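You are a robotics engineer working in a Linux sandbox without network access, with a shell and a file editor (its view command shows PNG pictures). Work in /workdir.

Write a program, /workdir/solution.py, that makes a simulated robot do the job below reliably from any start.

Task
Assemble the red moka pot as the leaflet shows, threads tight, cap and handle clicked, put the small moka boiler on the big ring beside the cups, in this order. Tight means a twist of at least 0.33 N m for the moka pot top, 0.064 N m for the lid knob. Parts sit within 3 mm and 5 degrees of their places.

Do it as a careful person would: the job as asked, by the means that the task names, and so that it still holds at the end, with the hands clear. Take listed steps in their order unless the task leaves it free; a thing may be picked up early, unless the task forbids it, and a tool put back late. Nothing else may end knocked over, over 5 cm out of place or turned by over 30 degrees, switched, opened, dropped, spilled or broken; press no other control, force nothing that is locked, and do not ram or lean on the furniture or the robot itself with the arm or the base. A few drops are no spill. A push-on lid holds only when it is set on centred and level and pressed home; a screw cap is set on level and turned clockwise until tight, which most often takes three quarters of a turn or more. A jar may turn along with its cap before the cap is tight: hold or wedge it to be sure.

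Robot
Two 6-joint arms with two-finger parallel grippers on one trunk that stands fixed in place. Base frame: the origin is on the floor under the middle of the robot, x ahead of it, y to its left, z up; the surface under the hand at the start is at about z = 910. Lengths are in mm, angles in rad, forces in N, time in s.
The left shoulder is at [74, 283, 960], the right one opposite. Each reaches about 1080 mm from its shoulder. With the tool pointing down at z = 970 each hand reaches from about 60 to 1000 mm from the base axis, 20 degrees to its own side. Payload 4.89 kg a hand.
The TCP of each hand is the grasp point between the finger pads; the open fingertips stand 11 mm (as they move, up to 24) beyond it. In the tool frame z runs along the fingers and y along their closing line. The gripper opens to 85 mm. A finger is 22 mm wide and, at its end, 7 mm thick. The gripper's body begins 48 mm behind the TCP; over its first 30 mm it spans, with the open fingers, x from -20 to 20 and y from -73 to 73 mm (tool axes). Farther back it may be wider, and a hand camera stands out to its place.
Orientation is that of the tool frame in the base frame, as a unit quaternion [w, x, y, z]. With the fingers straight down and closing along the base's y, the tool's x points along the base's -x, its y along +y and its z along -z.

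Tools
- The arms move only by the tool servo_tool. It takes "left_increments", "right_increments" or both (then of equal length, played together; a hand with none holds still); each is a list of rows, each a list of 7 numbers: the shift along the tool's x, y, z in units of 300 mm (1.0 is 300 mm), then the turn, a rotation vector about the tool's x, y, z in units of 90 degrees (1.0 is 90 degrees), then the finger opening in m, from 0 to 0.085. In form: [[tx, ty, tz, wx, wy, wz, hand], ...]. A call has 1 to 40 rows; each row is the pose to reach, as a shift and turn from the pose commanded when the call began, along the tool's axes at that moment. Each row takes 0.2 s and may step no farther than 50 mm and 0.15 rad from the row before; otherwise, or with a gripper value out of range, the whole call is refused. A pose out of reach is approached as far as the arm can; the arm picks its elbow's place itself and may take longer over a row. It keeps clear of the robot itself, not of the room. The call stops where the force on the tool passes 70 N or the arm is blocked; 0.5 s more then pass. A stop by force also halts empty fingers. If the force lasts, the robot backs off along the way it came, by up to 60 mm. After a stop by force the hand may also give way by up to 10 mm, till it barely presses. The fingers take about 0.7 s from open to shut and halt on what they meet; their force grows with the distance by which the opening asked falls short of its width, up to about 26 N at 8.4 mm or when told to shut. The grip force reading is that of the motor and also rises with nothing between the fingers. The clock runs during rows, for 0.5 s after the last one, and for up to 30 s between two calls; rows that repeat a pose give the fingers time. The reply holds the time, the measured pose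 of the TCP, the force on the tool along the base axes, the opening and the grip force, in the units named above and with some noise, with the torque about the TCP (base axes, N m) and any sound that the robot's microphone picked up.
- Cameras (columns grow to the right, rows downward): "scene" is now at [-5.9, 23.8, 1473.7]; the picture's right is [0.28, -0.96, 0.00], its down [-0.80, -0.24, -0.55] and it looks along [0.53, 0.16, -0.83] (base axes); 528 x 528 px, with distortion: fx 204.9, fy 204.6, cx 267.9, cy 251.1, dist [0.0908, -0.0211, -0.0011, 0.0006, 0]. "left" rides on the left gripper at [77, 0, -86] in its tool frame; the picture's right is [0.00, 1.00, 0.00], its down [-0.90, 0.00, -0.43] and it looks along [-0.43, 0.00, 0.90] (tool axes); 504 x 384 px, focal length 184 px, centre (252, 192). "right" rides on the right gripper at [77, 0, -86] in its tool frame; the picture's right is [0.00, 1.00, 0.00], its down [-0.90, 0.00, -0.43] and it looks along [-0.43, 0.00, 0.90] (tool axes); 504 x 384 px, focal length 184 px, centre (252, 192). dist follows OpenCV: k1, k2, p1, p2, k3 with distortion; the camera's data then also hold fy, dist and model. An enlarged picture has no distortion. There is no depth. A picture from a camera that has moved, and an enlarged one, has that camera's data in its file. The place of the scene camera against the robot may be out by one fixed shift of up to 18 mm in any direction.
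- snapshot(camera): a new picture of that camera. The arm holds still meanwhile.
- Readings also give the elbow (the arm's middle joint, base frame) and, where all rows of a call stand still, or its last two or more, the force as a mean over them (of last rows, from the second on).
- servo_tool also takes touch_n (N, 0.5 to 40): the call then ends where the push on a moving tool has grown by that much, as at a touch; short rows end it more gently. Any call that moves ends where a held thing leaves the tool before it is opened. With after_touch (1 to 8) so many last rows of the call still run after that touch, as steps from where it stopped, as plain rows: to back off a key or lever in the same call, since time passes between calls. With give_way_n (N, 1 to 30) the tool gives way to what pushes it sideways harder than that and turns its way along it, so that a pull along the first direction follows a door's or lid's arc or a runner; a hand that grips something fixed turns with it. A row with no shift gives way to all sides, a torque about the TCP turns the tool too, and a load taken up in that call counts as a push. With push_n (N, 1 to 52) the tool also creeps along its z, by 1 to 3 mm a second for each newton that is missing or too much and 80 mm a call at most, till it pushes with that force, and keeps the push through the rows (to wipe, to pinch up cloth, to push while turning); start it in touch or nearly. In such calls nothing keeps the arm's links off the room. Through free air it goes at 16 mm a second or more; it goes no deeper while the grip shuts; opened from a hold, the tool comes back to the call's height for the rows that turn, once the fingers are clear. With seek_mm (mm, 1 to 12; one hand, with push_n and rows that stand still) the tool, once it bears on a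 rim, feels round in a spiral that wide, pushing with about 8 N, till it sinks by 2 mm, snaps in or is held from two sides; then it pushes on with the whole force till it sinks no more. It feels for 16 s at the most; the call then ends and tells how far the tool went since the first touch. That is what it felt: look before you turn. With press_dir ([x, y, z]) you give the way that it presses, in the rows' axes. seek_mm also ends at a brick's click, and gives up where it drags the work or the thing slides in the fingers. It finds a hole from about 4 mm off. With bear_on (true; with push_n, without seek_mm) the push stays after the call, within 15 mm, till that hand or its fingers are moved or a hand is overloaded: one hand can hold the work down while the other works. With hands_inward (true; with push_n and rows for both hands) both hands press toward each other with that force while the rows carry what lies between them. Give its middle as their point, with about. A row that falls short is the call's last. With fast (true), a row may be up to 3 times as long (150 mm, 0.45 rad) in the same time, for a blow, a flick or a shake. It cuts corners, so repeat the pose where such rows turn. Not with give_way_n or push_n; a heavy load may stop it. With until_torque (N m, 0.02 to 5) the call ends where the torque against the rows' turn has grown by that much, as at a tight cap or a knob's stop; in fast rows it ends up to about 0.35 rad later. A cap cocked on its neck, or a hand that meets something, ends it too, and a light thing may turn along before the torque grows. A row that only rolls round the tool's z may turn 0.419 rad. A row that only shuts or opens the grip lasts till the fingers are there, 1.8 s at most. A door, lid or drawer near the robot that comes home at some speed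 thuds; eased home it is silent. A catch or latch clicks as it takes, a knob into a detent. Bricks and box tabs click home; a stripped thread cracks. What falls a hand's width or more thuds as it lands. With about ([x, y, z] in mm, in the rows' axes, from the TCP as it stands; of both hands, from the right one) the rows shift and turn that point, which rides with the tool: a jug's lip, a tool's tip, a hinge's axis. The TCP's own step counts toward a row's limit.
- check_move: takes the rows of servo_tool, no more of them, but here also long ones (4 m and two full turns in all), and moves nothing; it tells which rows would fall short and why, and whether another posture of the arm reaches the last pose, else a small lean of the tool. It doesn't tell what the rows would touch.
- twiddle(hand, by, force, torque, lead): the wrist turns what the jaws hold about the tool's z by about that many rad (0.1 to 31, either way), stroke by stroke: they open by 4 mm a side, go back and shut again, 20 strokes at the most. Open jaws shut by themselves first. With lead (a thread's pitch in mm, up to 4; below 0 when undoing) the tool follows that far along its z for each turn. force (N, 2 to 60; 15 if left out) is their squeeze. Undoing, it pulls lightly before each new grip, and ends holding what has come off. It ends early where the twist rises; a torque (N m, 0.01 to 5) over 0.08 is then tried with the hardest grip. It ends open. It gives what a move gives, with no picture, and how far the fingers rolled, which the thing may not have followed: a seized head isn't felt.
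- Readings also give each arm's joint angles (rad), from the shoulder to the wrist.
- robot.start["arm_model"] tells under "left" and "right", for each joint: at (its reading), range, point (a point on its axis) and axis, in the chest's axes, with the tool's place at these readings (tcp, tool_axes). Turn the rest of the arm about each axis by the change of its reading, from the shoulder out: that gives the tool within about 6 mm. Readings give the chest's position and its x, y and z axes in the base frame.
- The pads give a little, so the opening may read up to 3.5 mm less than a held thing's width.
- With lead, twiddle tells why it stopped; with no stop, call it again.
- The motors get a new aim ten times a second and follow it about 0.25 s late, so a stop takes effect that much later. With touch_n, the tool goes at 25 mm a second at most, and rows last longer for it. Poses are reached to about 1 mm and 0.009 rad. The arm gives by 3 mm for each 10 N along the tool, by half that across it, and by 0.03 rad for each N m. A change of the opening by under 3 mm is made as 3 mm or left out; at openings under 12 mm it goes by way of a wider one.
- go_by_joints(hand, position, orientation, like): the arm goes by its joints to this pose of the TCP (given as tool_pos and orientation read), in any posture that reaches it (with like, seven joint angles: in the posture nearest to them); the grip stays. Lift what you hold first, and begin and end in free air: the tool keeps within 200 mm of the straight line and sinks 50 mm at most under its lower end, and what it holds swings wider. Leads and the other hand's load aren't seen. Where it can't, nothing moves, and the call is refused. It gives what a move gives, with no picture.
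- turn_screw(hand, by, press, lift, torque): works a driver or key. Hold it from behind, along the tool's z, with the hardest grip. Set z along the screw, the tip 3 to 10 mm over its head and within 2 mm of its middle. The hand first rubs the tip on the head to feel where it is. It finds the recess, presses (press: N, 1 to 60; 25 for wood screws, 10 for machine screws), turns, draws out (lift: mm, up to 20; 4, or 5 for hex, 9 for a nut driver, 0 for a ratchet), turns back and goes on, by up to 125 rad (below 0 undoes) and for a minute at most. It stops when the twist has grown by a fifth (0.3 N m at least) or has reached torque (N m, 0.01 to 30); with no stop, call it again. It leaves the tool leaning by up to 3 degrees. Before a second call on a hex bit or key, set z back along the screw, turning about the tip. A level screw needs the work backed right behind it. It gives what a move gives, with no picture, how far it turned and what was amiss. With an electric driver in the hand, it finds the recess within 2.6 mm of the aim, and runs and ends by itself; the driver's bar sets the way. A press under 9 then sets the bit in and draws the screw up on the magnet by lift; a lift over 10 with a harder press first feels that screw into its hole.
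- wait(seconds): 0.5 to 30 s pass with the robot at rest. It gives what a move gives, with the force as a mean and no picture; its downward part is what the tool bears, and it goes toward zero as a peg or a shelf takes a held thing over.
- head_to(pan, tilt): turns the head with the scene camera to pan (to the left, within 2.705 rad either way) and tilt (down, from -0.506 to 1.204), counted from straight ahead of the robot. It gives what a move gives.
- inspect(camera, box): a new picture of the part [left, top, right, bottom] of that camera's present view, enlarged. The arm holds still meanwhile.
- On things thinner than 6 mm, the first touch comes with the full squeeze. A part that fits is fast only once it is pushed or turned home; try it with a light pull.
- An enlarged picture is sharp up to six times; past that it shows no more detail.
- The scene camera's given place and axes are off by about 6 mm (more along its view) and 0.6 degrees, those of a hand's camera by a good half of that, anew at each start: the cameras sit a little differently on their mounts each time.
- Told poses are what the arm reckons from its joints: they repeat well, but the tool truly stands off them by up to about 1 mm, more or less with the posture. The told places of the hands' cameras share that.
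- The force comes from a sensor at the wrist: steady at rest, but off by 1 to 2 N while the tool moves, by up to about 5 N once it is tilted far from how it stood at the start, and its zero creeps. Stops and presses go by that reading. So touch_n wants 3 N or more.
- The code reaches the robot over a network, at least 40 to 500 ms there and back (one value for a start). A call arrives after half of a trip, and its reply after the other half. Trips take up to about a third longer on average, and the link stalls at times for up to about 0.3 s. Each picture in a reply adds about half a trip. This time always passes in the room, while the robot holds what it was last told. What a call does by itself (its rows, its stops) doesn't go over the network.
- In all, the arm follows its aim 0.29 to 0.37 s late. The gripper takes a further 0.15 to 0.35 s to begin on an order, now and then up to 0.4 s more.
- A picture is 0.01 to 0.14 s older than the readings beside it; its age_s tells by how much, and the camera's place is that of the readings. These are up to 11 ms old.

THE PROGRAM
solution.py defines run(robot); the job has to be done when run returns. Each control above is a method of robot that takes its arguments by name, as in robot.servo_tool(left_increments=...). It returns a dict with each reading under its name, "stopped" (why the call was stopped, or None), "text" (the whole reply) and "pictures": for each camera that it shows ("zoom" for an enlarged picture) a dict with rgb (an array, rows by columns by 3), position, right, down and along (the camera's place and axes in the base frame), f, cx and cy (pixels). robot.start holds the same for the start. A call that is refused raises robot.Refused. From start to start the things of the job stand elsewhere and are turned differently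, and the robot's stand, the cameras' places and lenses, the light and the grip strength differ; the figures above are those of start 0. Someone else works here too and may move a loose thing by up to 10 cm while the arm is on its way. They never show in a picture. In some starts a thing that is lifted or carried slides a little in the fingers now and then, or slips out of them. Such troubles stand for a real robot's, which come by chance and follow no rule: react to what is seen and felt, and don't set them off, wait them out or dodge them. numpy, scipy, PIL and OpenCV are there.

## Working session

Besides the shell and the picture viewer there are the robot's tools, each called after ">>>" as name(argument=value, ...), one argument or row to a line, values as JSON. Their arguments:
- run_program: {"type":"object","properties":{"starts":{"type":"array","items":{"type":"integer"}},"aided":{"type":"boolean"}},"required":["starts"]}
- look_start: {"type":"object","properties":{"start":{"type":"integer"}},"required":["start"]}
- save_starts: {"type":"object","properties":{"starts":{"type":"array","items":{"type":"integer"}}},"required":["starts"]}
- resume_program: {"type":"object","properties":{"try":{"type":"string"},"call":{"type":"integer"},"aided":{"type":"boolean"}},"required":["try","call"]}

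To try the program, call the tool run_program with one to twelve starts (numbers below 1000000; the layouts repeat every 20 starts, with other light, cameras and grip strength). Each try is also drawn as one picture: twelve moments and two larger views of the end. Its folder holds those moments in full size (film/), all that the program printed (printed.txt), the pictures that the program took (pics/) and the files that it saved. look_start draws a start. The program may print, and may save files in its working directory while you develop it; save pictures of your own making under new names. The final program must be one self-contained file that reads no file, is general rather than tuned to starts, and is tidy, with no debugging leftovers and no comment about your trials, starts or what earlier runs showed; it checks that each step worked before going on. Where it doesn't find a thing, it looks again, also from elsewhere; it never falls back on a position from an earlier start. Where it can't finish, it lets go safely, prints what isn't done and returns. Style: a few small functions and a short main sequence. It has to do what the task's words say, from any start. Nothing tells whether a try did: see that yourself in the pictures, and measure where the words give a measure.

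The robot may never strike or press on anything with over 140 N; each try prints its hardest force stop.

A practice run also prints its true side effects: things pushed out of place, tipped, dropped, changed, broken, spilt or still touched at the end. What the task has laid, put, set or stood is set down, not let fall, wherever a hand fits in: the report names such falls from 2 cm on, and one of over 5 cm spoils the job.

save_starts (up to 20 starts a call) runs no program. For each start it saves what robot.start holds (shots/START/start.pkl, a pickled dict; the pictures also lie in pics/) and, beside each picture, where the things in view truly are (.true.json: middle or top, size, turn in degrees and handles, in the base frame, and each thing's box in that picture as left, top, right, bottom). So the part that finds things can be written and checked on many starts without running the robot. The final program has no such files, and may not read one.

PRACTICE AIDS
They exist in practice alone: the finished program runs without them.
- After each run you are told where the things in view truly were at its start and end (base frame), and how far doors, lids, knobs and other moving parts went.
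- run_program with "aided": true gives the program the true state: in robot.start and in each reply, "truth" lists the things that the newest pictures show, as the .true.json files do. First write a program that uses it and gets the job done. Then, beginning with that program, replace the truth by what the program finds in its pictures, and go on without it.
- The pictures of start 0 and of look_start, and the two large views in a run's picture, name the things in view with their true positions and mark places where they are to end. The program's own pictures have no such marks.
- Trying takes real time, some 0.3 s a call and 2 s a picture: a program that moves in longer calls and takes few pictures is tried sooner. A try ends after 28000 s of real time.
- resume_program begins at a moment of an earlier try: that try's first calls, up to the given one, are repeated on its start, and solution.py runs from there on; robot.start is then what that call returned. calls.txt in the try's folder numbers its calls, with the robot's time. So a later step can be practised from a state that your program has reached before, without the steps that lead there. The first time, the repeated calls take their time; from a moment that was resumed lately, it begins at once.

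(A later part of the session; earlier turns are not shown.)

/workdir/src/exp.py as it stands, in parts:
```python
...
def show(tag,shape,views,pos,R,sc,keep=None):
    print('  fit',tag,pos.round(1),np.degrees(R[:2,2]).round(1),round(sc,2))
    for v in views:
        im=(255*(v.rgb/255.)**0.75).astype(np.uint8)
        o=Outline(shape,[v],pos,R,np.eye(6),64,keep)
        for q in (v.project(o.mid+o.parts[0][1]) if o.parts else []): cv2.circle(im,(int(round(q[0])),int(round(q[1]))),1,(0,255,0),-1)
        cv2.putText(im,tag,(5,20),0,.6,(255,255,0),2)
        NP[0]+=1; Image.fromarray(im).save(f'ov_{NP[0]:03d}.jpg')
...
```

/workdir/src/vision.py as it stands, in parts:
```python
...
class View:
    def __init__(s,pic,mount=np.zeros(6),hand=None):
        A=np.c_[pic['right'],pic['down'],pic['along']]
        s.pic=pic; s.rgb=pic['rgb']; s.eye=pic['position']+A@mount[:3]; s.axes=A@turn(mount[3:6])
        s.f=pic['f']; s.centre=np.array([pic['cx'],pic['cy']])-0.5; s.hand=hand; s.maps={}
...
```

View /tmp/c.png

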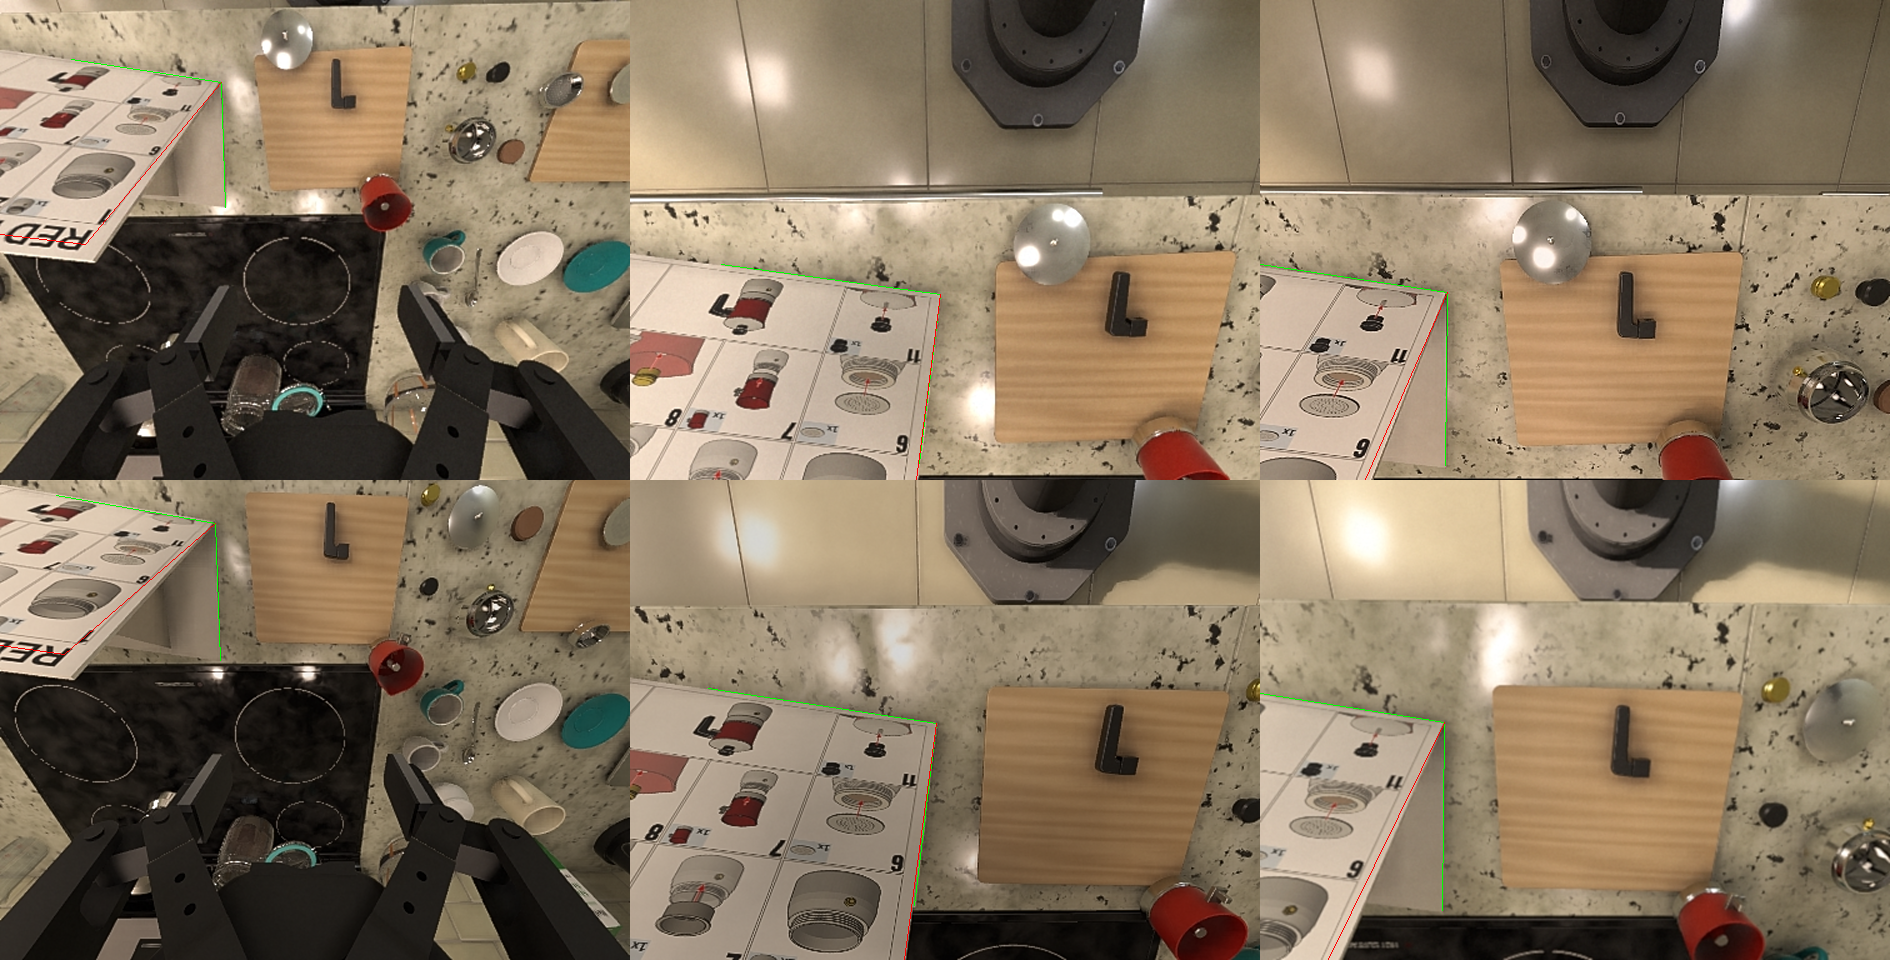

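```bash
cd /workdir; for i in 7 10 11 12 14 15; do echo "## t$i"; cat src/t$i.py | cut -c1-260; done | head -170
```

```text
## t7
def tr(robot,cam,*ns):
    T=things(robot.snapshot(camera=cam))
    for n in ns:
        t=T.get(NAMES[n]); print('  TRUE',n,t and (t['centre'],t['yaw'],t['tilt'],t['foot_top_z']))
def run(robot):
    L=Arm(robot,'left'); pot=np.array([510.,80.5,910])
    L.go([406,381,1090],down(),g=85)
    pos,_=locate(L,'gasket',np.array([406,381,926.]),tilt=0)
    R=down(); p=pos+Z*(6-4+tip(13))+R[:,1]*20.6
    L.go(p+Z*30,R,g=20); L.settle(p+Z*7,R); L.go(p,R,step=3,touch_n=4); L.say('at'); L.grip(3); L.say('grip')
    rel=L.R.T@(pos-L.p),L.R.T@np.eye(3)
    L.go(L.p+Z*20,step=10); L.go([pot[0],pot[1],1090],down()); L.say('up')
    S=SHAPES['gasket']; pos=L.p+L.R@rel[0]; v=look(L,pos+Z*4,80)
    pos,R,sc=fit(S,[v],pos,L.R@rel[1],[1.5,.5,1,.05,.06,0],axes=L.R,blur=1.2); show('gasket in hand',S,[v],pos,R,sc)
    print(rel[0],L.R.T@(pos-L.p)); rel=L.R.T@(pos-L.p),rel[1]
    p,R=aligned(L,rel,pot+Z*66); L.go(p+Z*30,R); L.settle(p,R)
    L.go(p-Z*12,R,step=2,touch_n=3); L.say('down'); print('  foot at',(L.p+L.R@rel[0]-pot).round(1),'tips',round(L.p[2]-tip(L.opening)-pot[2],1))
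    L.grip(19); L.go(L.p+Z*50); tr(robot,'left','gasket','boiler')
    locate(L,'gasket',pot+Z*57.5,g=85,keep=lambda P:P[:,2]>5)
    n='filter'; rel=pick(L,n,np.array([406,281,926.]),3,10)
    L.go([pot[0],pot[1],1090],down()); rel=in_hand(L,n,rel)
    p,R=aligned(L,rel,pot+Z*70); L.go(p+Z*30,R); L.settle(p,R)
    L.go(p-Z*13,R,step=2,touch_n=3); L.say('down'); print('  foot at',(L.p+L.R@rel[0]-pot).round(1),'tips',round(L.p[2]-tip(L.opening)-pot[2],1))
    L.grip(59); L.go(L.p+Z*50); tr(robot,'left','gasket','filter','boiler')
    locate(L,'filter',pot+Z*60.5,g=85,keep=lambda P:P[:,2]>4)
    # top
    n='top'; S=SHAPES[n]; yaw=np.radians(-161); ax=np.array([371,111,910.])-3.3*np.array([np.cos(yaw),np.sin(yaw),0])
    L.go([450,100,1150],down(yaw+np.pi),g=85)
    pos,_=locate(L,n,ax,yaw=yaw+np.pi,tilt=0)
    R=down(yaw+np.pi); p=pos+Z*(81-22+tip(66))
    L.settle(p+Z*30,R); L.go(p,R,step=8,touch_n=4); L.grip(50); L.say('top grip')
    rel=L.R.T@(pos-L.p),L.R.T@np.eye(3)
    L.go(L.p+Z*90,step=15); L.go([pot[0],pot[1],L.p[2]],down(-1.2)); L.say('top up')
    rel=in_hand(L,n,rel)
    p,R=aligned(L,rel,pot+Z*72,-1.2); L.settle(p,R)
    L.go(p-Z*30,R,step=2,touch_n=5); L.say('down'); print('  foot at',(L.p+L.R@rel[0]-pot).round(1))
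    tr(robot,'scene','top','boiler')
## t10
def run(robot):
    L=Arm(robot,'left'); G=Arm(robot,'right'); S=SHAPES['handle']
    G.g=0; rel=np.array([-30,21.3,18.2]),np.array([[0,-1,0],[0,0,1],[-1,0,0.]]).T
    pos,R=G.p+G.R@rel[0],G.R@rel[1]; v=look(G,pos+R@[10,0,-15],80)
    pos2,R2,sc=fit(S,[v],pos,R,[1.5,.5,1.5,.01,.06,.01],axes=G.R); show('giver',S,[v],pos2,R2,sc); print(rel[0],G.R.T@(pos2-G.p),np.degrees(rotvec(R.T@R2)))
    Rg=tilt_to([0,1,-1],np.pi/2); H=np.array([450,-40,1080.])
    G.go(H-Rg@rel[0],Rg); G.say('offer'); print(G.J)
    if G.r['stopped']: return
    pos,R=G.p+G.R@rel[0],G.R@rel[1]
    Rr=np.c_[R[:,0],-R[:,1],-R[:,2]]; p=pos+R@[6.5,0,3+tip(16)]
    print(Rr)
    L.go(p+R[:,2]*110,Rr,g=30); L.say('near'); print(L.J)
    V=[]
    for d in ([-50,0,-70],[0,0,-35]):
        L.go(p+Rr@d,Rr,hold=1); L.say(); V.append(look(L,pos+R@[10,0,-5],80))
    pos2,R2,sc=fit(S,V,pos,R,[2,2,2,.05,.05,.05]); show('offered',S,V,pos2,R2,sc); print(pos,pos2,np.degrees(rotvec(R.T@R2)))
    Rr=np.c_[R[:,0],-R[:,1],-R[:,2]]; p=pos+R@[6.5,0,3+tip(16)]
    L.settle(p+R[:,2]*20,Rr); L.go(p,Rr,step=5,touch_n=4); L.say('at'); L.grip(0); L.say('take'); G.read(L.r); G.say()
    rel=L.R.T@(pos-L.p),L.R.T@R
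    G.grip(26); G.go(G.p-G.R[:,2]*80,step=20); G.go([400,-250,1280],down()); G.say()
    top=np.array([514,79,956.]); yaw=np.radians(-167)
    L.read(G.r); L.go([470,70,1150],down(yaw+np.pi)); L.say(); print(L.J)
    pos,R=L.p+L.R@rel[0],L.R@rel[1]; v=look(L,pos+R@[10,0,0],70)
    pos2,R2,sc=fit(S,[v],pos,R,[1.5,.5,1.5,.01,.06,.01],axes=L.R); show('in hand',S,[v],pos2,R2,sc); print(rel[0],L.R.T@(pos2-L.p),np.degrees(rotvec(R.T@R2)))
    rel=L.R.T@(pos2-L.p),L.R.T@R2
    tr(robot,'left','handle','top'); St=SHAPES['top']
    V=[]
    for d in ([-30,0,-60],[30,0,-50],[-10,50,-50]):
        L.go(top+Z*81+L.R@d+turn(Z*yaw)@[40,0,0]+Z*35,hold=1); V.append(look(L,top+Z*65+turn(Z*yaw)@[10,0,0],100))
    tp,tR,sc=fit(St,V,top,turn(Z*yaw),[2,2,2,0,0,.05]); show('top',St,V,tp,tR,sc); print(np.degrees(rotvec(tR)))
    R=tR@rel[1].T; p=tp+tR@[40.5,0,72.5]-R@rel[0]
    L.go(p+Z*60,R); L.settle(p+Z*4,R); L.say('above'); look(L,tp+tR@[45,0,75],70)
    L.go(p-Z*16,R,step=2,touch_n=4); L.say('down'); print('socket at',tR.T@(L.p+L.R@rel[0]-tp)); look(L,tp+tR@[45,0,75],70)
    tr(robot,'left','handle','top')
    pickle.dump((rel,(L.R.T@(pos2-L.p),L.R.T@R2)),open('rel.pkl','wb'))
## t11
def run(robot):
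    L=Arm(robot,'left'); S=SHAPES['handle']; L.g=0
    rel=np.array([-6.3,0,27.]),np.diag([1,-1,-1.])
    top=np.array([514,79,956.]); yaw=np.radians(-167)
    L.go(L.p+L.R@[0,70,0],hold=1)
    pos,R=L.p+L.R@rel[0],L.R@rel[1]; v=look(L,pos+R@[10,0,0],70)
    pos2,R2,sc=fit(S,[v],pos,R,[1.5,.5,1.5,.01,.06,.01],axes=L.R); show('in hand',S,[v],pos2,R2,sc); print(rel[0],L.R.T@(pos2-L.p),np.degrees(rotvec(R.T@R2)))
    rel=L.R.T@(pos2-L.p),L.R.T@R2
    St=SHAPES['top']; V=[]
    for d in ([-40,0,-60],[10,60,-50],[10,-60,-50]):
        L.go(top+Z*81+L.R@d+turn(Z*yaw)@[40,0,0]+Z*35,hold=1); V.append(look(L,top+Z*65+turn(Z*yaw)@[10,0,0],100))
    tp,tR,sc=fit(St,V,top,turn(Z*yaw),[2,2,2,0,0,.05]); show('top',St,V,tp,tR,sc); print(np.degrees(rotvec(tR)))
    R=tR@rel[1].T; p=tp+tR@[40.5,0,72.5]-R@rel[0]
    L.go(p+Z*60,R); L.settle(p+Z*20,R); L.go(p+Z*3,R,step=4,touch_n=4); L.say('above')
    L.go(p-Z*16,R,step=2,touch_n=4); L.say('down'); print('socket at',tR.T@(L.p+L.R@rel[0]-tp)); look(L,tp+tR@[45,0,75],70)
    tr(robot,'left','handle','top')
    L.play([(L.p,L.R,0)]*5,push_n=8,seek_mm=3); L.say('seek'); print('socket at',tR.T@(L.p+L.R@rel[0]-tp))
    tr(robot,'left','handle','top')
## t12
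def run(robot):
    L=Arm(robot,'left'); L.g=0; top=np.array([514.4,78.5,956.5]); p=L.p.copy()
    L.grip(24); L.go(p+Z*22); tr(robot,'left','handle','top'); L.grip(0); L.go(p,step=3,touch_n=4); L.say('touch'); print('  tips',L.p[2]-tip(0)-top[2])
    for f in (8,12,16,20,24):
        L.play([(L.p,L.R,0)]*4,push_n=f); L.say('push'); print('  tips',L.p[2]-tip(0)-top[2])
        if 'heard' in L.r['text']: break
    L.go(L.p+Z*70); L.say(); print(L.r['text'][-300:]); tr(robot,'left','handle','top')
    n='lid'; rel=pick(L,n,np.array([520,-54,918.]),22,10)
    L.go([top[0],top[1],1130],down()); rel=in_hand(L,n,rel)
    p,R=aligned(L,rel,top+Z*85); L.go(p+Z*30,R); L.settle(p,R)
    L.go(p-Z*14,R,step=2,touch_n=4); L.say('down'); print('  foot at',(L.p+L.R@rel[0]-top).round(1),'tips',L.p[2]-tip(68)-top[2])
    L.grip(76); L.go(L.p+Z*60); tr(robot,'left','lid','top')
    lid,_=locate(L,'lid',top+Z*74.5,tilt=0,g=85,keep=lambda P:P[:,2]>6); print(lid-top)
    n='knob'; rel=pick(L,n,np.array([458,-157,918.]),8,10)
    L.go([top[0],top[1],1150],down(-2.2)); L.say(); print(L.J); rel=in_hand(L,n,rel)
    p,R=aligned(L,rel,lid+Z*27,-2.2); L.go(p+Z*30,R); L.settle(p,R)
    L.go(p-Z*14,R,step=2,touch_n=4); L.say('down'); print('  foot at',(L.p+L.R@rel[0]-lid).round(1)); tr(robot,'scene','lid','knob'); print(L.J)
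## t14
def run(robot):
    L=Arm(robot,'left'); G=Arm(robot,'right'); L.g=10
    L.go(L.p+Z*4); L.grip(40); L.go(L.p+Z*80); L.go([450,400,1300],down())
    G.read(L.r); rim=np.array([515.5,79,1037.5]); yaw=np.radians(8)
    G.go(rim+Z*120,down(yaw),g=85)
    for th,d,depth in ((0,0,28),(0,0,36),(0,0,44),(22,12,32),(32,12,30)):
        th=np.radians(th); e=np.array([np.cos(yaw),np.sin(yaw),0]); z=e*np.sin(th)-Z*np.cos(th); R=tilt_to(z,yaw)
        c=rim-e*(d+11/np.cos(th))*(d>0); p=c+z*(depth/np.cos(th)-tip(66))
        G.go(p-z*60,R); G.go(p,R,step=5,touch_n=4); G.say('at'); G.grip(50); G.say('grip'); F0=G.F[2]; p=G.p.copy()
        G.go(p+Z*6,R,step=3,hold=3); G.say('lift'); tr(robot,'right','top','lid')
        G.go(p-Z*1,R,step=2,touch_n=8); G.grip(85); G.go(p-z*60,R)
        t=things(robot.snapshot(camera='right'))[NAMES['lid']]; rim[:2]=t['centre'][:2]
## t15
def run(robot):
    G=Arm(robot,'right'); pot=np.array([515.5,79,975.]); seen={}
    def note(r,tag):
        T=things(r); got=[n for n in ('funnel','sieve','pad','gasket','filter','cap') if NAMES[n] in T]
        for n in got: t=T[NAMES[n]]; seen[n]=(t['centre'],t['yaw'],t['tilt'],t['foot_top_z'])
        print(tag,got)
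    G.go(pot+Z*170,down(),g=85)
    for d in ([77,0,170],[40,0,170],[0,0,150],[77,-80,130],[77,-160,110],[-60,-100,110],[77,-200,60]):
        G.go(pot+d,down()); note(robot.snapshot(camera='right'),d)
    G.go([450,-200,1300],down())
    note(robot.snapshot(camera='scene'),'scene')
    note(robot.inspect(camera='scene',box=[270,180,330,240]),'zoom')
    print(seen)
```

```bash
mkdir -p /workdir/fin; cd /workdir/fin; cat > a_geometry.py <<'E'
"""Assembles the red moka pot and stands it on the big hob ring beside the cups.

Things are found by fitting their edges to pictures from the hand cameras. Lengths are in mm,
angles in rad, forces in N and torques in N m.
"""
import itertools
import math
from dataclasses import dataclass

import cv2
import numpy as np
from scipy.optimize import least_squares
from scipy.spatial import ConvexHull
from scipy.spatial.transform import Rotation

COUNTER = 910.0
BOARD = COUNTER + 8
X, Y, Z = np.eye(3)
DOWN = np.diag([-1.0, 1.0, -1.0])


class Trouble(Exception):
    """A step did not go as it should."""


# ---------------------------------------------------------------- geometry

def length(v):
    return float(np.linalg.norm(v))


def unit(v):
    return np.asarray(v, float) / max(length(v), 1e-12)


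def turn(vector):
    return Rotation.from_rotvec(vector).as_matrix()


def turn_vector(R):
    return Rotation.from_matrix(R).as_rotvec()


def swing(a, b):
    """The shortest turn that takes direction a to direction b."""
    normal = np.cross(a, b)
    return turn(unit(normal) * math.atan2(length(normal), np.dot(a, b)))


def pointing(direction=-Z, yaw=0.0):
    """Tool orientation with the fingers along direction; at yaw 0 the camera is on the robot's side."""
    return swing(-Z, direction) @ turn(Z * yaw) @ DOWN


def circle(count):
    """Unit vectors evenly round the z axis."""
    angles = (np.arange(count) + 0.5) * math.tau / count
    return np.c_[np.cos(angles), np.sin(angles), np.zeros(count)]


class Pose:
    """A place and an orientation; calling it maps points out of its frame."""

    def __init__(self, p=(0, 0, 0), R=np.eye(3)):
        self.p, self.R = np.array(p, float), R
        self.axis = R[:, 2]
        self.tilt = math.acos(min(1, max(-1, R[2, 2])))

    def __call__(self, points):
        return self.p + np.asarray(points, float) @ self.R.T

    def __matmul__(self, other):
        return Pose(self(other.p), self.R @ other.R)

    def __add__(self, shift):
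        return Pose(self.p + shift, self.R)

    def inverse(self):
        return Pose(-self.R.T @ self.p, self.R.T)

    def upright(self):
        return Pose(self.p, swing(self.axis, Z) @ self.R)

    def back(self, distance):
        return self + self.axis * -distance
E
cat > b_shapes.py <<'E'


# ---------------------------------------------------------------- shapes

def segment(a, b, weight, step):
    """Points, tangents and weights along a straight edge."""
    size = length(b - a)
    count = max(1, round(size / step))
    points = a + (np.arange(count)[:, None] + 0.5) / count * (b - a)
    return points, np.tile((b - a) / size, (count, 1)), np.full(count, weight * size / count)


class Turned:
    """Solid of revolution; its section lists (radius, height, how well an edge shows there)."""

    def __init__(self, *section):
        self.section = np.array(section, float)
        self.corners = np.concatenate([r * circle(16) + z * Z for r, z, _ in section])
        radius, height = self.section[:, :2].max(0)
        mask = np.zeros((int(height * 4) + 4, int(radius * 4) + 4), np.uint8)
        cv2.fillPoly(mask, [np.round((self.section[:, :2] * 4 + [0, 1]) * 16).astype(np.int32)], 1, shift=4)
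        self.mask = cv2.erode(mask, np.ones((3, 3), np.uint8)).astype(bool)

    def inside(self, Q):
        rows, columns = self.mask.shape
        return self.mask[np.clip((Q[..., 2] * 4 + 1.5).astype(int), 0, rows - 1),
                         np.minimum((np.hypot(Q[..., 0], Q[..., 1]) * 4 + 0.5).astype(int), columns - 1)]

    def edges(self, eye, step):
        for r, z, weight in self.section[self.section[:, 2] > 0]:
            ring = circle(max(12, round(math.tau * r / step)))
            yield r * ring + z * Z, np.cross(Z, ring), np.full(len(ring), weight * math.tau * r / len(ring))
        for (r0, z0, _), (r1, z1, _) in zip(self.section, self.section[1:]):
            if z1 > z0 + 3:
                cosine = (r0 + (r1 - r0) / (z1 - z0) * (eye[2] - z0)) / max(length(eye[:2]), 1e-6)
                for side in (1, -1) if abs(cosine) < 0.95 else ():
                    angle = math.atan2(eye[1], eye[0]) + side * math.acos(cosine)
                    out = np.array([math.cos(angle), math.sin(angle), 0])
                    yield segment(r0 * out + z0 * Z, r1 * out + z1 * Z, 1, step)


class Block:
    """Convex prism: a profile in (x, z) drawn out to +-half along y; crease weighs its inner edges."""

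    def __init__(self, profile, half, crease=0.5, bevel=0.0, weight=1.0):
        outer = np.array(profile, float)
        inner = outer - bevel * np.sign(outer - outer.mean(0))
        hull = ConvexHull([(x, side * y, z) for points, y in ((outer, half - bevel), (inner, half))
                           for x, z in points for side in (-1, 1)])
        self.corners, self.planes = hull.points, hull.equations
        self.faces = np.unique(self.planes.round(4), axis=0)
        self.weights = (0, weight, weight * crease)
        self.lines = [(i, j, *hull.points[np.delete(hull.simplices[i], k)])
                      for i, others in enumerate(hull.neighbors) for k, j in enumerate(others)
                      if i < j and self.planes[i, :3] @ self.planes[j, :3] < 0.999]

    def inside(self, Q):
        return (Q @ self.faces[:, :3].T + self.faces[:, 3]).max(-1) < -0.15

    def edges(self, eye, step):
        front = (self.planes[:, :3] @ eye + self.planes[:, 3] > 0).astype(int)
        for i, j, a, b in self.lines:
            if self.weights[front[i] + front[j]]:
                yield segment(a, b, self.weights[front[i] + front[j]], step)


def box(x0, x1, z0, z1, half, **look):
    return Block([(x0, z0), (x1, z0), (x1, z1), (x0, z1)], half, **look)


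class Wire:
    """Straight edges that hide nothing."""

    def __init__(self, *corners):
        self.corners = np.array(corners, float)

    def inside(self, Q):
        return np.zeros(Q.shape[:-1], bool)

    def edges(self, eye, step):
        return (segment(a, b, 1, step) for a, b in zip(self.corners, self.corners[1:]))


class Shape:
    """Solids, each with its pose in one frame; hiders cover edges but show none of their own."""

    def __init__(self, *solids, hiders=()):
        self.solids = [s if isinstance(s, tuple) else (s, Pose()) for s in solids]
        self.hiders = self.solids + list(hiders)
        self.corners = np.concatenate([at(solid.corners) for solid, at in self.solids])
        low, high = self.corners.min(0), self.corners.max(0)
        self.middle, self.size, self.height = (low + high) / 2, (high - low).max(), high[2]
        self.extent = max(length(at(solid.corners).max(0) - low) for solid, at in self.hiders)

    def placed(self, pose):
        return [(solid, pose @ at) for solid, at in self.solids]

    def outline(self, eye, count):
        """Points, tangents and weights of the edges that an eye sees."""
        P, T, W = map(np.concatenate, zip(*(
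            (at(points), tangents @ at.R.T, weights) for solid, at in self.solids
            for points, tangents, weights in solid.edges(at.inverse()(eye), 3 * self.size / count))))
        rays = (eye - P) / np.linalg.norm(eye - P, axis=1, keepdims=True)
        Q = P[:, None] + rays[:, None] * np.arange(1, min(self.extent, 110), 1.2)[:, None]
        seen = ~np.any([solid.inside(at.inverse()(Q)).any(1) for solid, at in self.hiders], 0)
        return P[seen], T[seen], W[seen]
E
cat > c_vision.py <<'E'


# ---------------------------------------------------------------- pictures

def finger_reach(opening):
    """How far the fingertips stand beyond the TCP."""
    return math.sqrt(57.1 ** 2 - ((opening - 13) / 2) ** 2) - 33.4


def smooth(image, sigma):
    return cv2.GaussianBlur(image, (0, 0), sigma)


def pick_pixels(image, uv):
    return cv2.remap(image, uv.astype(np.float32), None, cv2.INTER_LINEAR)


def edge_image(rgb):
    """Thin edges, each pixel holding their strength and doubled direction as a 2-vector."""
    image = smooth(np.log(rgb.astype(np.float32) + 30), 0.9)
    tensor = (((cv2.Sobel(image, -1, 1, 0) + 1j * cv2.Sobel(image, -1, 0, 1)) / 8) ** 2).mean(-1)
    slope, angle = np.sqrt(abs(tensor)), np.angle(tensor) / 2
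    v, u = np.indices(slope.shape, np.float32)
    du, dv = np.cos(angle), np.sin(angle)
    before, after = (cv2.remap(slope, u + k * du, v + k * dv, cv2.INTER_LINEAR) for k in (-1, 1))
    noise = np.percentile(slope, 30)
    weight = np.clip((slope - 2.5 * noise) / (slope + 2 * noise + 0.008), 0, 1) / np.maximum(abs(du), abs(dv))
    on = (weight > 0) & (slope >= before) & (slope > after)
    peak = 0.5 * (before - after) / np.minimum(before - 2 * slope + after, -1e-9)
    u, v, value = (u + peak * du)[on], (v + peak * dv)[on], (weight * np.exp(2j * angle))[on]
    edges = np.zeros(slope.shape, np.complex64)
    for x, y in itertools.product((np.floor(u), np.floor(u) + 1), (np.floor(v), np.floor(v) + 1)):
        at = np.clip(y, 0, len(edges) - 1).astype(int), np.clip(x, 0, edges.shape[1] - 1).astype(int)
        np.add.at(edges, at, value * (1 - abs(u - x)) * (1 - abs(v - y)))
    edges[:2] = edges[-2:] = edges[:, :2] = edges[:, -2:] = 0
    return np.dstack([edges.real, edges.imag])


class View:
    """A picture with its camera. mount corrects the told camera pose; white is the counter's log colour."""

    def __init__(self, picture, mount, white=0.0, hand=None):
        axes = np.c_[picture["right"], picture["down"], picture["along"]]
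        self.eye, self.axes = picture["position"] + axes @ mount[:3], axes @ turn(mount[3:6])
        self.f, self.centre = picture["f"], np.array([picture["cx"], picture["cy"]]) - 0.5
        self.rgb, self.white, self.hand, self.maps = picture["rgb"], white, hand, {}

    def project(self, P):
        d = (P - self.eye) @ self.axes
        return d[..., :2] / np.maximum(d[..., 2:], 1) * self.f + self.centre

    def on_plane(self, uv, z):
        d = np.concatenate([(uv - self.centre) / self.f, np.ones_like(uv[..., :1])], -1) @ self.axes.T
        return self.eye + d * (z - self.eye[2]) / d[..., 2:]

    def sees(self, P, margin=2):
        uv = self.project(P)
        return ((uv >= margin) & (uv <= np.array(self.rgb.shape[1::-1]) - 1 - margin)).all(-1)

    def scale(self, P):
        """Pixels to the mm at P."""
        return self.f / max((P - self.eye) @ self.axes[:, 2], 1)

    def colours(self, P):
        """Brightness, redness and yellowness at a grid of points, against the counter's."""
        if "colours" not in self.maps:
            r, g, b = (np.log(smooth(self.rgb, 1.5) + 5.0) - self.white).transpose(2, 0, 1)
            self.maps["colours"] = np.dstack([(r + g + b) / 3, r - g, g - b]).astype(np.float32)
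        return pick_pixels(self.maps["colours"], self.project(P))

    def edges(self, blur):
        """The edge image, spread by about blur pixels, and the spread taken."""
        if "edges" not in self.maps:
            self.maps["edges"] = edge_image(self.rgb)
        blur = round(1.4 ** round(math.log(max(blur, 0.75), 1.4)), 2)
        if blur not in self.maps:
            edges = smooth(self.maps["edges"], blur) * np.float32(math.hypot(blur, 0.4) * 2.5)
            self.maps[blur] = edges / np.maximum(1, np.linalg.norm(edges, axis=-1, keepdims=True))
        return self.maps[blur], blur

    def behind_fingers(self, P):
        hidden = np.zeros(len(P), bool)
        if self.hand:
            tool, opening = self.hand
            eye, rays = tool.inverse()(self.eye), (P - self.eye) @ tool.R
            for side in (-1, 1):
                corners = np.array([[-12, side * (opening / 2 - 0.3), -70],
                                    [12, side * (opening / 2 + 16), finger_reach(opening) + 1]])
                t = np.sort((corners[:, None] - eye) / rays, 0)
                hidden |= t[0].max(1) < np.minimum(t[1].min(1), 1)
        return hidden


class Outline:
    """The edges that views should show of a shape, for rating poses near one pose.

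    The columns of basis are the shifts and turns that a row of amounts is counted in.
    """

    def __init__(self, shape, views, pose, basis=np.eye(6)[:, :3], count=48):
        self.pivot, self.basis = pose(shape.middle + Z * shape.height / 5), basis
        self.seen, self.total = [], 1e-6
        for view in views:
            P, T, W = shape.outline(pose.inverse()(view.eye), count)
            P, T = pose(P), T @ pose.R.T
            shown = view.sees(P) & ~view.behind_fingers(P)
            if shown.sum() >= 3:
                self.add(view, P[shown], T[shown], W[shown])

    def add(self, view, P, T, W):
        uv = view.project(P)
        tangents = view.project(P + T) - uv
        sizes = np.linalg.norm(tangents, axis=1) + 1e-9
        normals = tangents[:, ::-1] * [1, -1] / sizes[:, None]
        W = W * np.minimum(1, sizes / view.scale(self.pivot))
        wanted = np.c_[normals[:, 0] ** 2 - normals[:, 1] ** 2, 2 * normals.prod(1)] * W[:, None]
        nudged = P + 1e-3 * (self.basis.T[:, None, :3] + np.cross(self.basis.T[:, None, 3:], P - self.pivot))
        slopes = ((view.project(nudged) - uv) * normals).sum(-1).T * 1e3
        self.seen.append((view, P - self.pivot, normals, wanted, slopes))
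        self.total += W.sum()

    def moves(self, amounts):
        steps = amounts @ self.basis.T
        return self.pivot + steps[:, :3], turn(steps[:, 3:])

    def matches(self, amounts, blur, offsets=(0,)):
        """For each view: how well its edges match at the outline's points and beside them."""
        pivots, turns = self.moves(amounts)
        for view, P, normals, wanted, slopes in self.seen:
            edges, pixels = view.edges(blur * view.scale(self.pivot))
            uv = view.project(P @ turns.transpose(0, 2, 1) + pivots[:, None])
            yield [(pick_pixels(edges, uv + k * pixels * normals) * wanted).sum(-1) / self.total
                   for k in offsets], slopes / pixels

    def score(self, amounts, blur):
        return sum((here.sum(1) for (here,), _ in self.matches(amounts, blur)), np.zeros(len(amounts)))

    def climb(self, amounts, blur, prior):
        """One Gauss-Newton step toward a better score, drawn weakly toward prior."""
        stiffness = np.tile(0.02 * np.eye(len(prior)), (len(amounts), 1, 1))
        pull = 0.004 * (prior - amounts)
        for sides, slopes in self.matches(amounts, blur, (-1, 0, 1)):
            before, here, after = np.maximum(sides, 0)
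            stiffness += ((before + here + after)[..., None] * slopes).transpose(0, 2, 1) @ slopes
            pull += 2 * (after - before) @ slopes
        return amounts + np.linalg.solve(stiffness, pull[..., None])[..., 0]


def fit(shape, views, pose, spread, axes=None, blur=1.5, fine=0.15, starts=32):
    """The pose near the given one at which the shape's edges best match the views, and its score (0 to 1).

    spread: how far off the pose may be, as three shifts and three turns along axes (its own if left out).
    """
    spread = np.array(spread, float)
    free = spread > 0
    basis = (np.kron(np.eye(2), pose.R if axes is None else axes) * spread)[:, free]
    nearby = np.minimum(1, np.array([1, 1, 1.5, 0.04, 0.04, 0.04])[free] / spread[free])
    random, prior = np.random.default_rng(0), np.zeros(free.sum())
    for count, scatter, coarse, steps in ((30 * starts, 1, 0.6, 12), (starts, nearby, 0.25, 10), (1, 0, 0, 4)):
        outline = Outline(shape, views, pose, basis)

        def best(amounts, blur, count):
            merit = outline.score(amounts, blur) - 0.002 * ((amounts - prior) ** 2).sum(1)
            return amounts[np.argsort(-merit)[:count]]

        amounts = best(random.normal(size=(count, len(prior))) * scatter, blur, starts)
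        amounts[-1] = 0
        for width in np.geomspace(max(fine, blur * coarse), fine, steps):
            amounts = outline.climb(amounts, width, prior)
        amounts = best(amounts, fine, 1)
        (pivot,), (R,) = outline.moves(amounts)
        pose, prior = Pose(pivot, R) @ (pose + -outline.pivot), prior - amounts[0]
    return pose, float(outline.score(amounts, fine)[0])


def nearest_views(views, point, count=5):
    return sorted((v for v in views if v.sees(point, 15)), key=lambda v: length(v.eye - point) / v.f)[:count]


def search(shape, views, area, rests, levels, plausible=None, tile=64, blur=2.2):
    """Likely poses, best first, of a shape lying in one of the rests on one of the levels within area."""
    cell = np.mgrid[:tile:4, :tile:4].reshape(2, -1).T + 2 - tile / 2
    shifts = np.concatenate([np.c_[cell, np.full(len(cell), z - levels[0])] for z in levels])
    found = []
    for x, y in itertools.product(*(np.arange(low + tile / 2, high + tile / 2, tile) for low, high in area)):
        for R in rests:
            pose = Pose([x, y, levels[0] - (shape.corners @ R[2]).min()], R)
            near = nearest_views(views, pose(shape.middle), 4)
            tried = shifts[plausible(near, pose, shifts)] if plausible and near else shifts
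            if len(near) >= 2 and len(tried):
                scores = Outline(shape, near, pose, count=24).score(tried, blur)
                found.append((scores.max(), pose + tried[scores.argmax()]))
    poses = []
    for _, pose in sorted(found, key=lambda entry: -entry[0]):
        if sum(length(pose(shape.middle) - other(shape.middle)) < 15 for other in poses) < min(len(rests), 3):
            poses.append(pose)
            yield pose


# ---------------------------------------------------------------- camera calibration

def plane_grid(origin, size, z, step=1):
    return np.dstack([*(np.indices(size) * step + np.reshape(origin, (2, 1, 1))), np.full(size, z)])


def counter_colour(pictures):
    """Log colour of the stone: the brighter, least red part of what the pictures show."""
    pixels = np.log(np.concatenate([smooth(p["rgb"], 2)[::6, ::6].reshape(-1, 3) for p in pictures]) + 5.0)
    pixels = pixels[pixels.mean(1) > np.percentile(pixels.mean(1), 40)]
    redness = pixels[:, 0] - pixels[:, 1]
    return np.median(pixels[redness <= np.median(redness)], 0)


def speckles(view, grid):
    """The counter's pattern as seen from above, and where it is bare stone."""
    rgb = cv2.remap(view.rgb, view.project(grid).astype(np.float32), None, cv2.INTER_CUBIC).astype(np.float32)
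    grey, soft, seen = np.log(rgb.mean(-1) + 20), smooth(rgb, 3) + 10, view.sees(grid)
    tint = np.log(soft[..., 0] / soft[..., 2])
    stone = cv2.erode((abs(tint - np.percentile(tint[seen], 35)) < 0.15).astype(np.uint8), np.ones((19, 19)))
    inside = cv2.erode(seen.astype(np.uint8), np.ones((47, 47)), borderValue=0)
    return smooth(grey, 0.9) - smooth(grey, 6), stone & inside


def match_speckles(first, second, mask):
    """Pairs of grid places at which two such patterns show the same speckle."""
    corners, pairs = cv2.goodFeaturesToTrack(first, 150, 0.01, 14, mask=mask, blockSize=11), []
    for u, v in [] if corners is None else corners[:, 0].astype(int):
        match = cv2.matchTemplate(second[v - 22:v + 23, u - 22:u + 23], first[v - 9:v + 10, u - 9:u + 10],
                                  cv2.TM_CCOEFF_NORMED)
        j, i = np.unravel_index(match.argmax(), match.shape)
        if match[j, i] > 0.88 and 0 < min(i, j) and max(i, j) < 26:
            dj, di = (0.5 * (a - c) / (a - 2 * b + c) for a, b, c in (match[j - 1:j + 2, i], match[j, i - 1:i + 2]))
            pairs.append([v, u, v + j - 13 + dj, u + i - 13 + di])
    return np.reshape(pairs, (-1, 2, 2))


def calibrate(pictures):
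    """The error of a hand camera's mount that makes its pictures of the counter agree."""
    x, sigma = np.zeros(7), np.array([3, 3, 3, 0.006, 0.006, 0.006, 1])
    eyes = np.array([picture["position"][:2] for picture in pictures])
    origin, size = eyes.min(0) - 250, tuple((np.ptp(eyes, axis=0) + 500).astype(int))

    def misfit(x, scale):
        views, z = [View(picture, x) for picture in pictures], COUNTER + x[6]
        gaps = np.concatenate([(views[i].on_plane(a, z) - views[j].on_plane(b, z))[:, :2].ravel()
                               for i, j, a, b in pairs]) / scale
        return np.r_[np.sign(gaps) * np.sqrt(np.log1p(gaps ** 2)), x / sigma]

    for scales in ((3, 1), (1, 0.4)):
        views, z, pairs = [View(picture, x) for picture in pictures], COUNTER + x[6], []
        flat = [speckles(view, plane_grid(origin, size, z)) for view in views]
        for i, j in itertools.combinations(range(len(views)), 2):
            places = match_speckles(flat[i][0], flat[j][0], flat[i][1] & flat[j][1]) + origin
            places = np.dstack([places, np.full((len(places), 2), z)])
            pairs.append((i, j, views[i].project(places[:, 0]), views[j].project(places[:, 1])))
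        for scale in scales:
            x = least_squares(misfit, x, x_scale=sigma, args=(scale,)).x
    return x[:6]
E
cat > d_parts.py <<'E'


# ---------------------------------------------------------------- the parts

def around(height, aside=0.0, angles=np.arange(24) * math.tau / 24):
    """Holds from above on a round part: poses of the point between the fingertips."""
    return [Pose(R=turn(Z * angle)) @ Pose([0, aside, height], DOWN) for angle in angles]


def across(height, play=(0, -0.25, 0.25, -0.5, 0.5)):
    """Holds from above that leave the pot's handle and spout free."""
    return around(height, angles=[side + angle for side in (0, math.pi) for angle in play])


@dataclass
class Part:
    name: str
    shape: Shape
    colour: tuple       # a point on it, and the least and most of View.colours there
    holds: list
    width: float        # between the fingers
    seat: Pose          # in the finished pot, from the boiler's foot
    entered: float      # its foot sinks below this height only if it goes in
    lean: float = 0.35  # most lean of the hand with which it can still be put in
    squeeze: float = 10
    loose: float = 0    # how much higher it sits before it is screwed or pressed home
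    tumbles: tuple = (math.pi / 2, math.pi)  # tilts at which it can also come to rest
    keyed: bool = False  # whether its turn about its own axis shows


STEEL = (-2, -0.08, -0.2), (0.6, 0.1, 0.1)
BLACK = (-3, -0.08, -0.3), (-0.2, 0.08, 0.02)
TOP_BODY = Turned((29, 0, 0), (31.5, 0, 0.5), (31.5, 22, 0), (30.5, 23, 1), (33.4, 81, 1), (31.6, 81, 1),
                  (28.5, 26, 0), (9, 26, 0), (6, 63, 0), (5.1, 66, 2), (0, 66, 0), (0, 20, 0), (29, 20, 0))
TOP_POST = box(31, 46.4, 53.5, 59.3, 6.4), box(38, 43, 59.3, 72.5, 2.5, weight=2)

BOILER = Part(
    "boiler",
    Shape(Turned((0, 0, 0), (34.5, 0, 0.5), (35, 8, 0), (35, 26, 0), (33.8, 36, 0), (31.6, 45, 0.7), (28, 45, 0),
                 (28, 56, 0), (27, 58, 1), (25, 58, 1), (25, 44, 0), (32, 26, 0), (32, 3, 0), (0, 3, 0))),
    ((0, 0, 45), (-2, -0.08, -0.15), (-0.1, 0.1, 0.12)), around(48), 56, Pose(), 0)
FUNNEL = Part(
    "funnel",
    Shape(Turned((0, 0, 0), (4, 0, 1), (4, 20, 0), (24.7, 30, 1), (24.7, 50.5, 0), (27, 50.5, 0), (27, 52, 1),
                 (22.4, 52, 1), (22.4, 34, 0), (18, 30, 0), (0, 22, 0))),
    ((0, 0, 42), *STEEL), around(48.5), 54, Pose(Z * 8), 22, lean=0.65, tumbles=(0.97, 1.47, math.pi))
SIEVE = Part(
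    "sieve",
    Shape(Turned((0, 0, 0), (21.5, 0, 0.5), (21.5, 17, 1), (19.5, 17, 1), (19.5, 2, 0.5), (0, 2, 0))),
    ((0, 0, 10), *STEEL), around(12), 43, Pose(Z * 40), 55)
PAD = Part(
    "coffee pad",
    Shape(Turned((0, 0, 0), (17, 0, 0), (18.5, 1.5, 1), (18.5, 11.5, 1), (17, 13, 0.5), (0, 13, 0))),
    ((0, 0, 9), (-1.1, 0.2, 0.05), (-0.1, 0.4, 0.25)), around(8), 37, Pose(Z * 43), 56, squeeze=2,
    tumbles=(math.pi / 2,))
GASKET = Part(
    "gasket",
    Shape(Turned((18, 0, 0.5), (21.5, 0, 0), (21.5, 2, 0), (27, 2, 0.7), (27, 6, 1), (18, 6, 1))),
    ((22.5, 0, 5), (0, -0.08, -0.15), (0.8, 0.08, 0.04)), around(2.5, aside=20.6), 12.5, Pose(Z * 57.5), 62,
    lean=0.2, tumbles=(math.pi,))
FILTER = Part(
    "filter disc",
    Shape(Turned((0, 0, 0), (17.5, 0, 1), (17.5, 3, 0), (26.5, 3, 0.5), (26.5, 4.6, 1), (0, 4.6, 0))),
    ((0, 0, 4), *STEEL), around(1.6), 53, Pose(Z * 60.5), 66, lean=0.2, tumbles=(math.pi,))
TOP = Part(
    "top", Shape(TOP_BODY, *TOP_POST),
    ((0, 0, 55), (-3, 0.2, -0.2), (0.5, 2, 0.3)), across(59), 66.8, Pose(Z * 47), 58, squeeze=16, loose=5,
    keyed=True)
CAP = Part(
    "cap",
    Shape(Turned((6.5, 0, 1), (10, 0, 1), (10, 9, 0.5), (9, 9.5, 0), (10, 11, 0), (10, 14, 1), (8, 16, 1),
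                 (0, 16, 0), (0, 11, 0), (6.5, 11, 0))),
    ((0, 0, 9), (-1.5, -0.1, 0.25), (0.8, 0.25, 1.2)), around(9), 20, Pose(Z * 102), 110.5, lean=0.2, loose=2)
HANDLE = Part(
    "handle",
    Shape(box(-5.9, 9.1, 0, 15.5, 8, crease=0.3, weight=2),
          box(-3.1, 3.1, 15.5, 15.6, 3.1, crease=0), box(-3.1, 3.1, -0.1, 0, 3.1, crease=0),
          Block([(10, 15), (10, 4), (14, 1.7), (25, 1.7), (25, 13.5)], 7.8, 0, 1.2),
          Block([(15, 13.9), (15, -42), (26.6, -43.5), (27.2, -41), (28.8, 9), (26, 13.3)], 7.8, 0, 1.2)),
    ((21, 0, -10), *BLACK),
    [Pose([21.3, 5.5 * side, -30], np.c_[-Z, -side * X, side * Y]) for side in (1, -1)],
    13.5, Pose([40.5, 0, 106.3]), 113, lean=0, loose=1.7, keyed=True)
LID = Part(
    "lid",
    Shape(Turned((0, 0, 0), (29.5, 0, 0.5), (29.5, 6.5, 0), (34, 6.5, 0.7), (34, 9, 1), (20, 13, 0),
                 (2.5, 14.5, 0), (2.5, 24, 2), (0, 24, 0))),
    ((10, 0, 13), *STEEL), around(3), 68, Pose(Z * 121.5), 125.5, lean=0.55, tumbles=(2.7,))
KNOB = Part(
    "knob",
    Shape(Turned((0, 0, 0), (9.5, 0, 1), (9.5, 11, 0), (12, 13, 1), (12, 19.3, 1), (10.3, 21, 1), (0, 21, 0))),
    ((0, 0, 14), *BLACK), around(12), 24, Pose(Z * 136), 142.5, lean=0.55, loose=3, tumbles=(1.38, math.pi))
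PARTS = BOILER, FUNNEL, SIEVE, PAD, GASKET, FILTER, TOP, CAP, HANDLE, LID, KNOB

CUP = Shape(Turned((0, 0, 0), (20, 0, 0.5), (27, 15, 0), (30, 56, 1), (27, 56, 1), (24, 15, 0), (0, 5, 0)))
RING = Shape(Turned((94, 0, 1), (96, 0, 1)))
LEAFLET_EDGES = Shape(Wire((0, -120, 0), (0, 0, 0), (153, 0, 265)))
LEAFLET = Shape(*[(box(19 * k - 5, 160, 0, 33.2 * (k + 1), 210), Pose(-210 * Y)) for k in range(8)])
E
```

```text
(no output)
```

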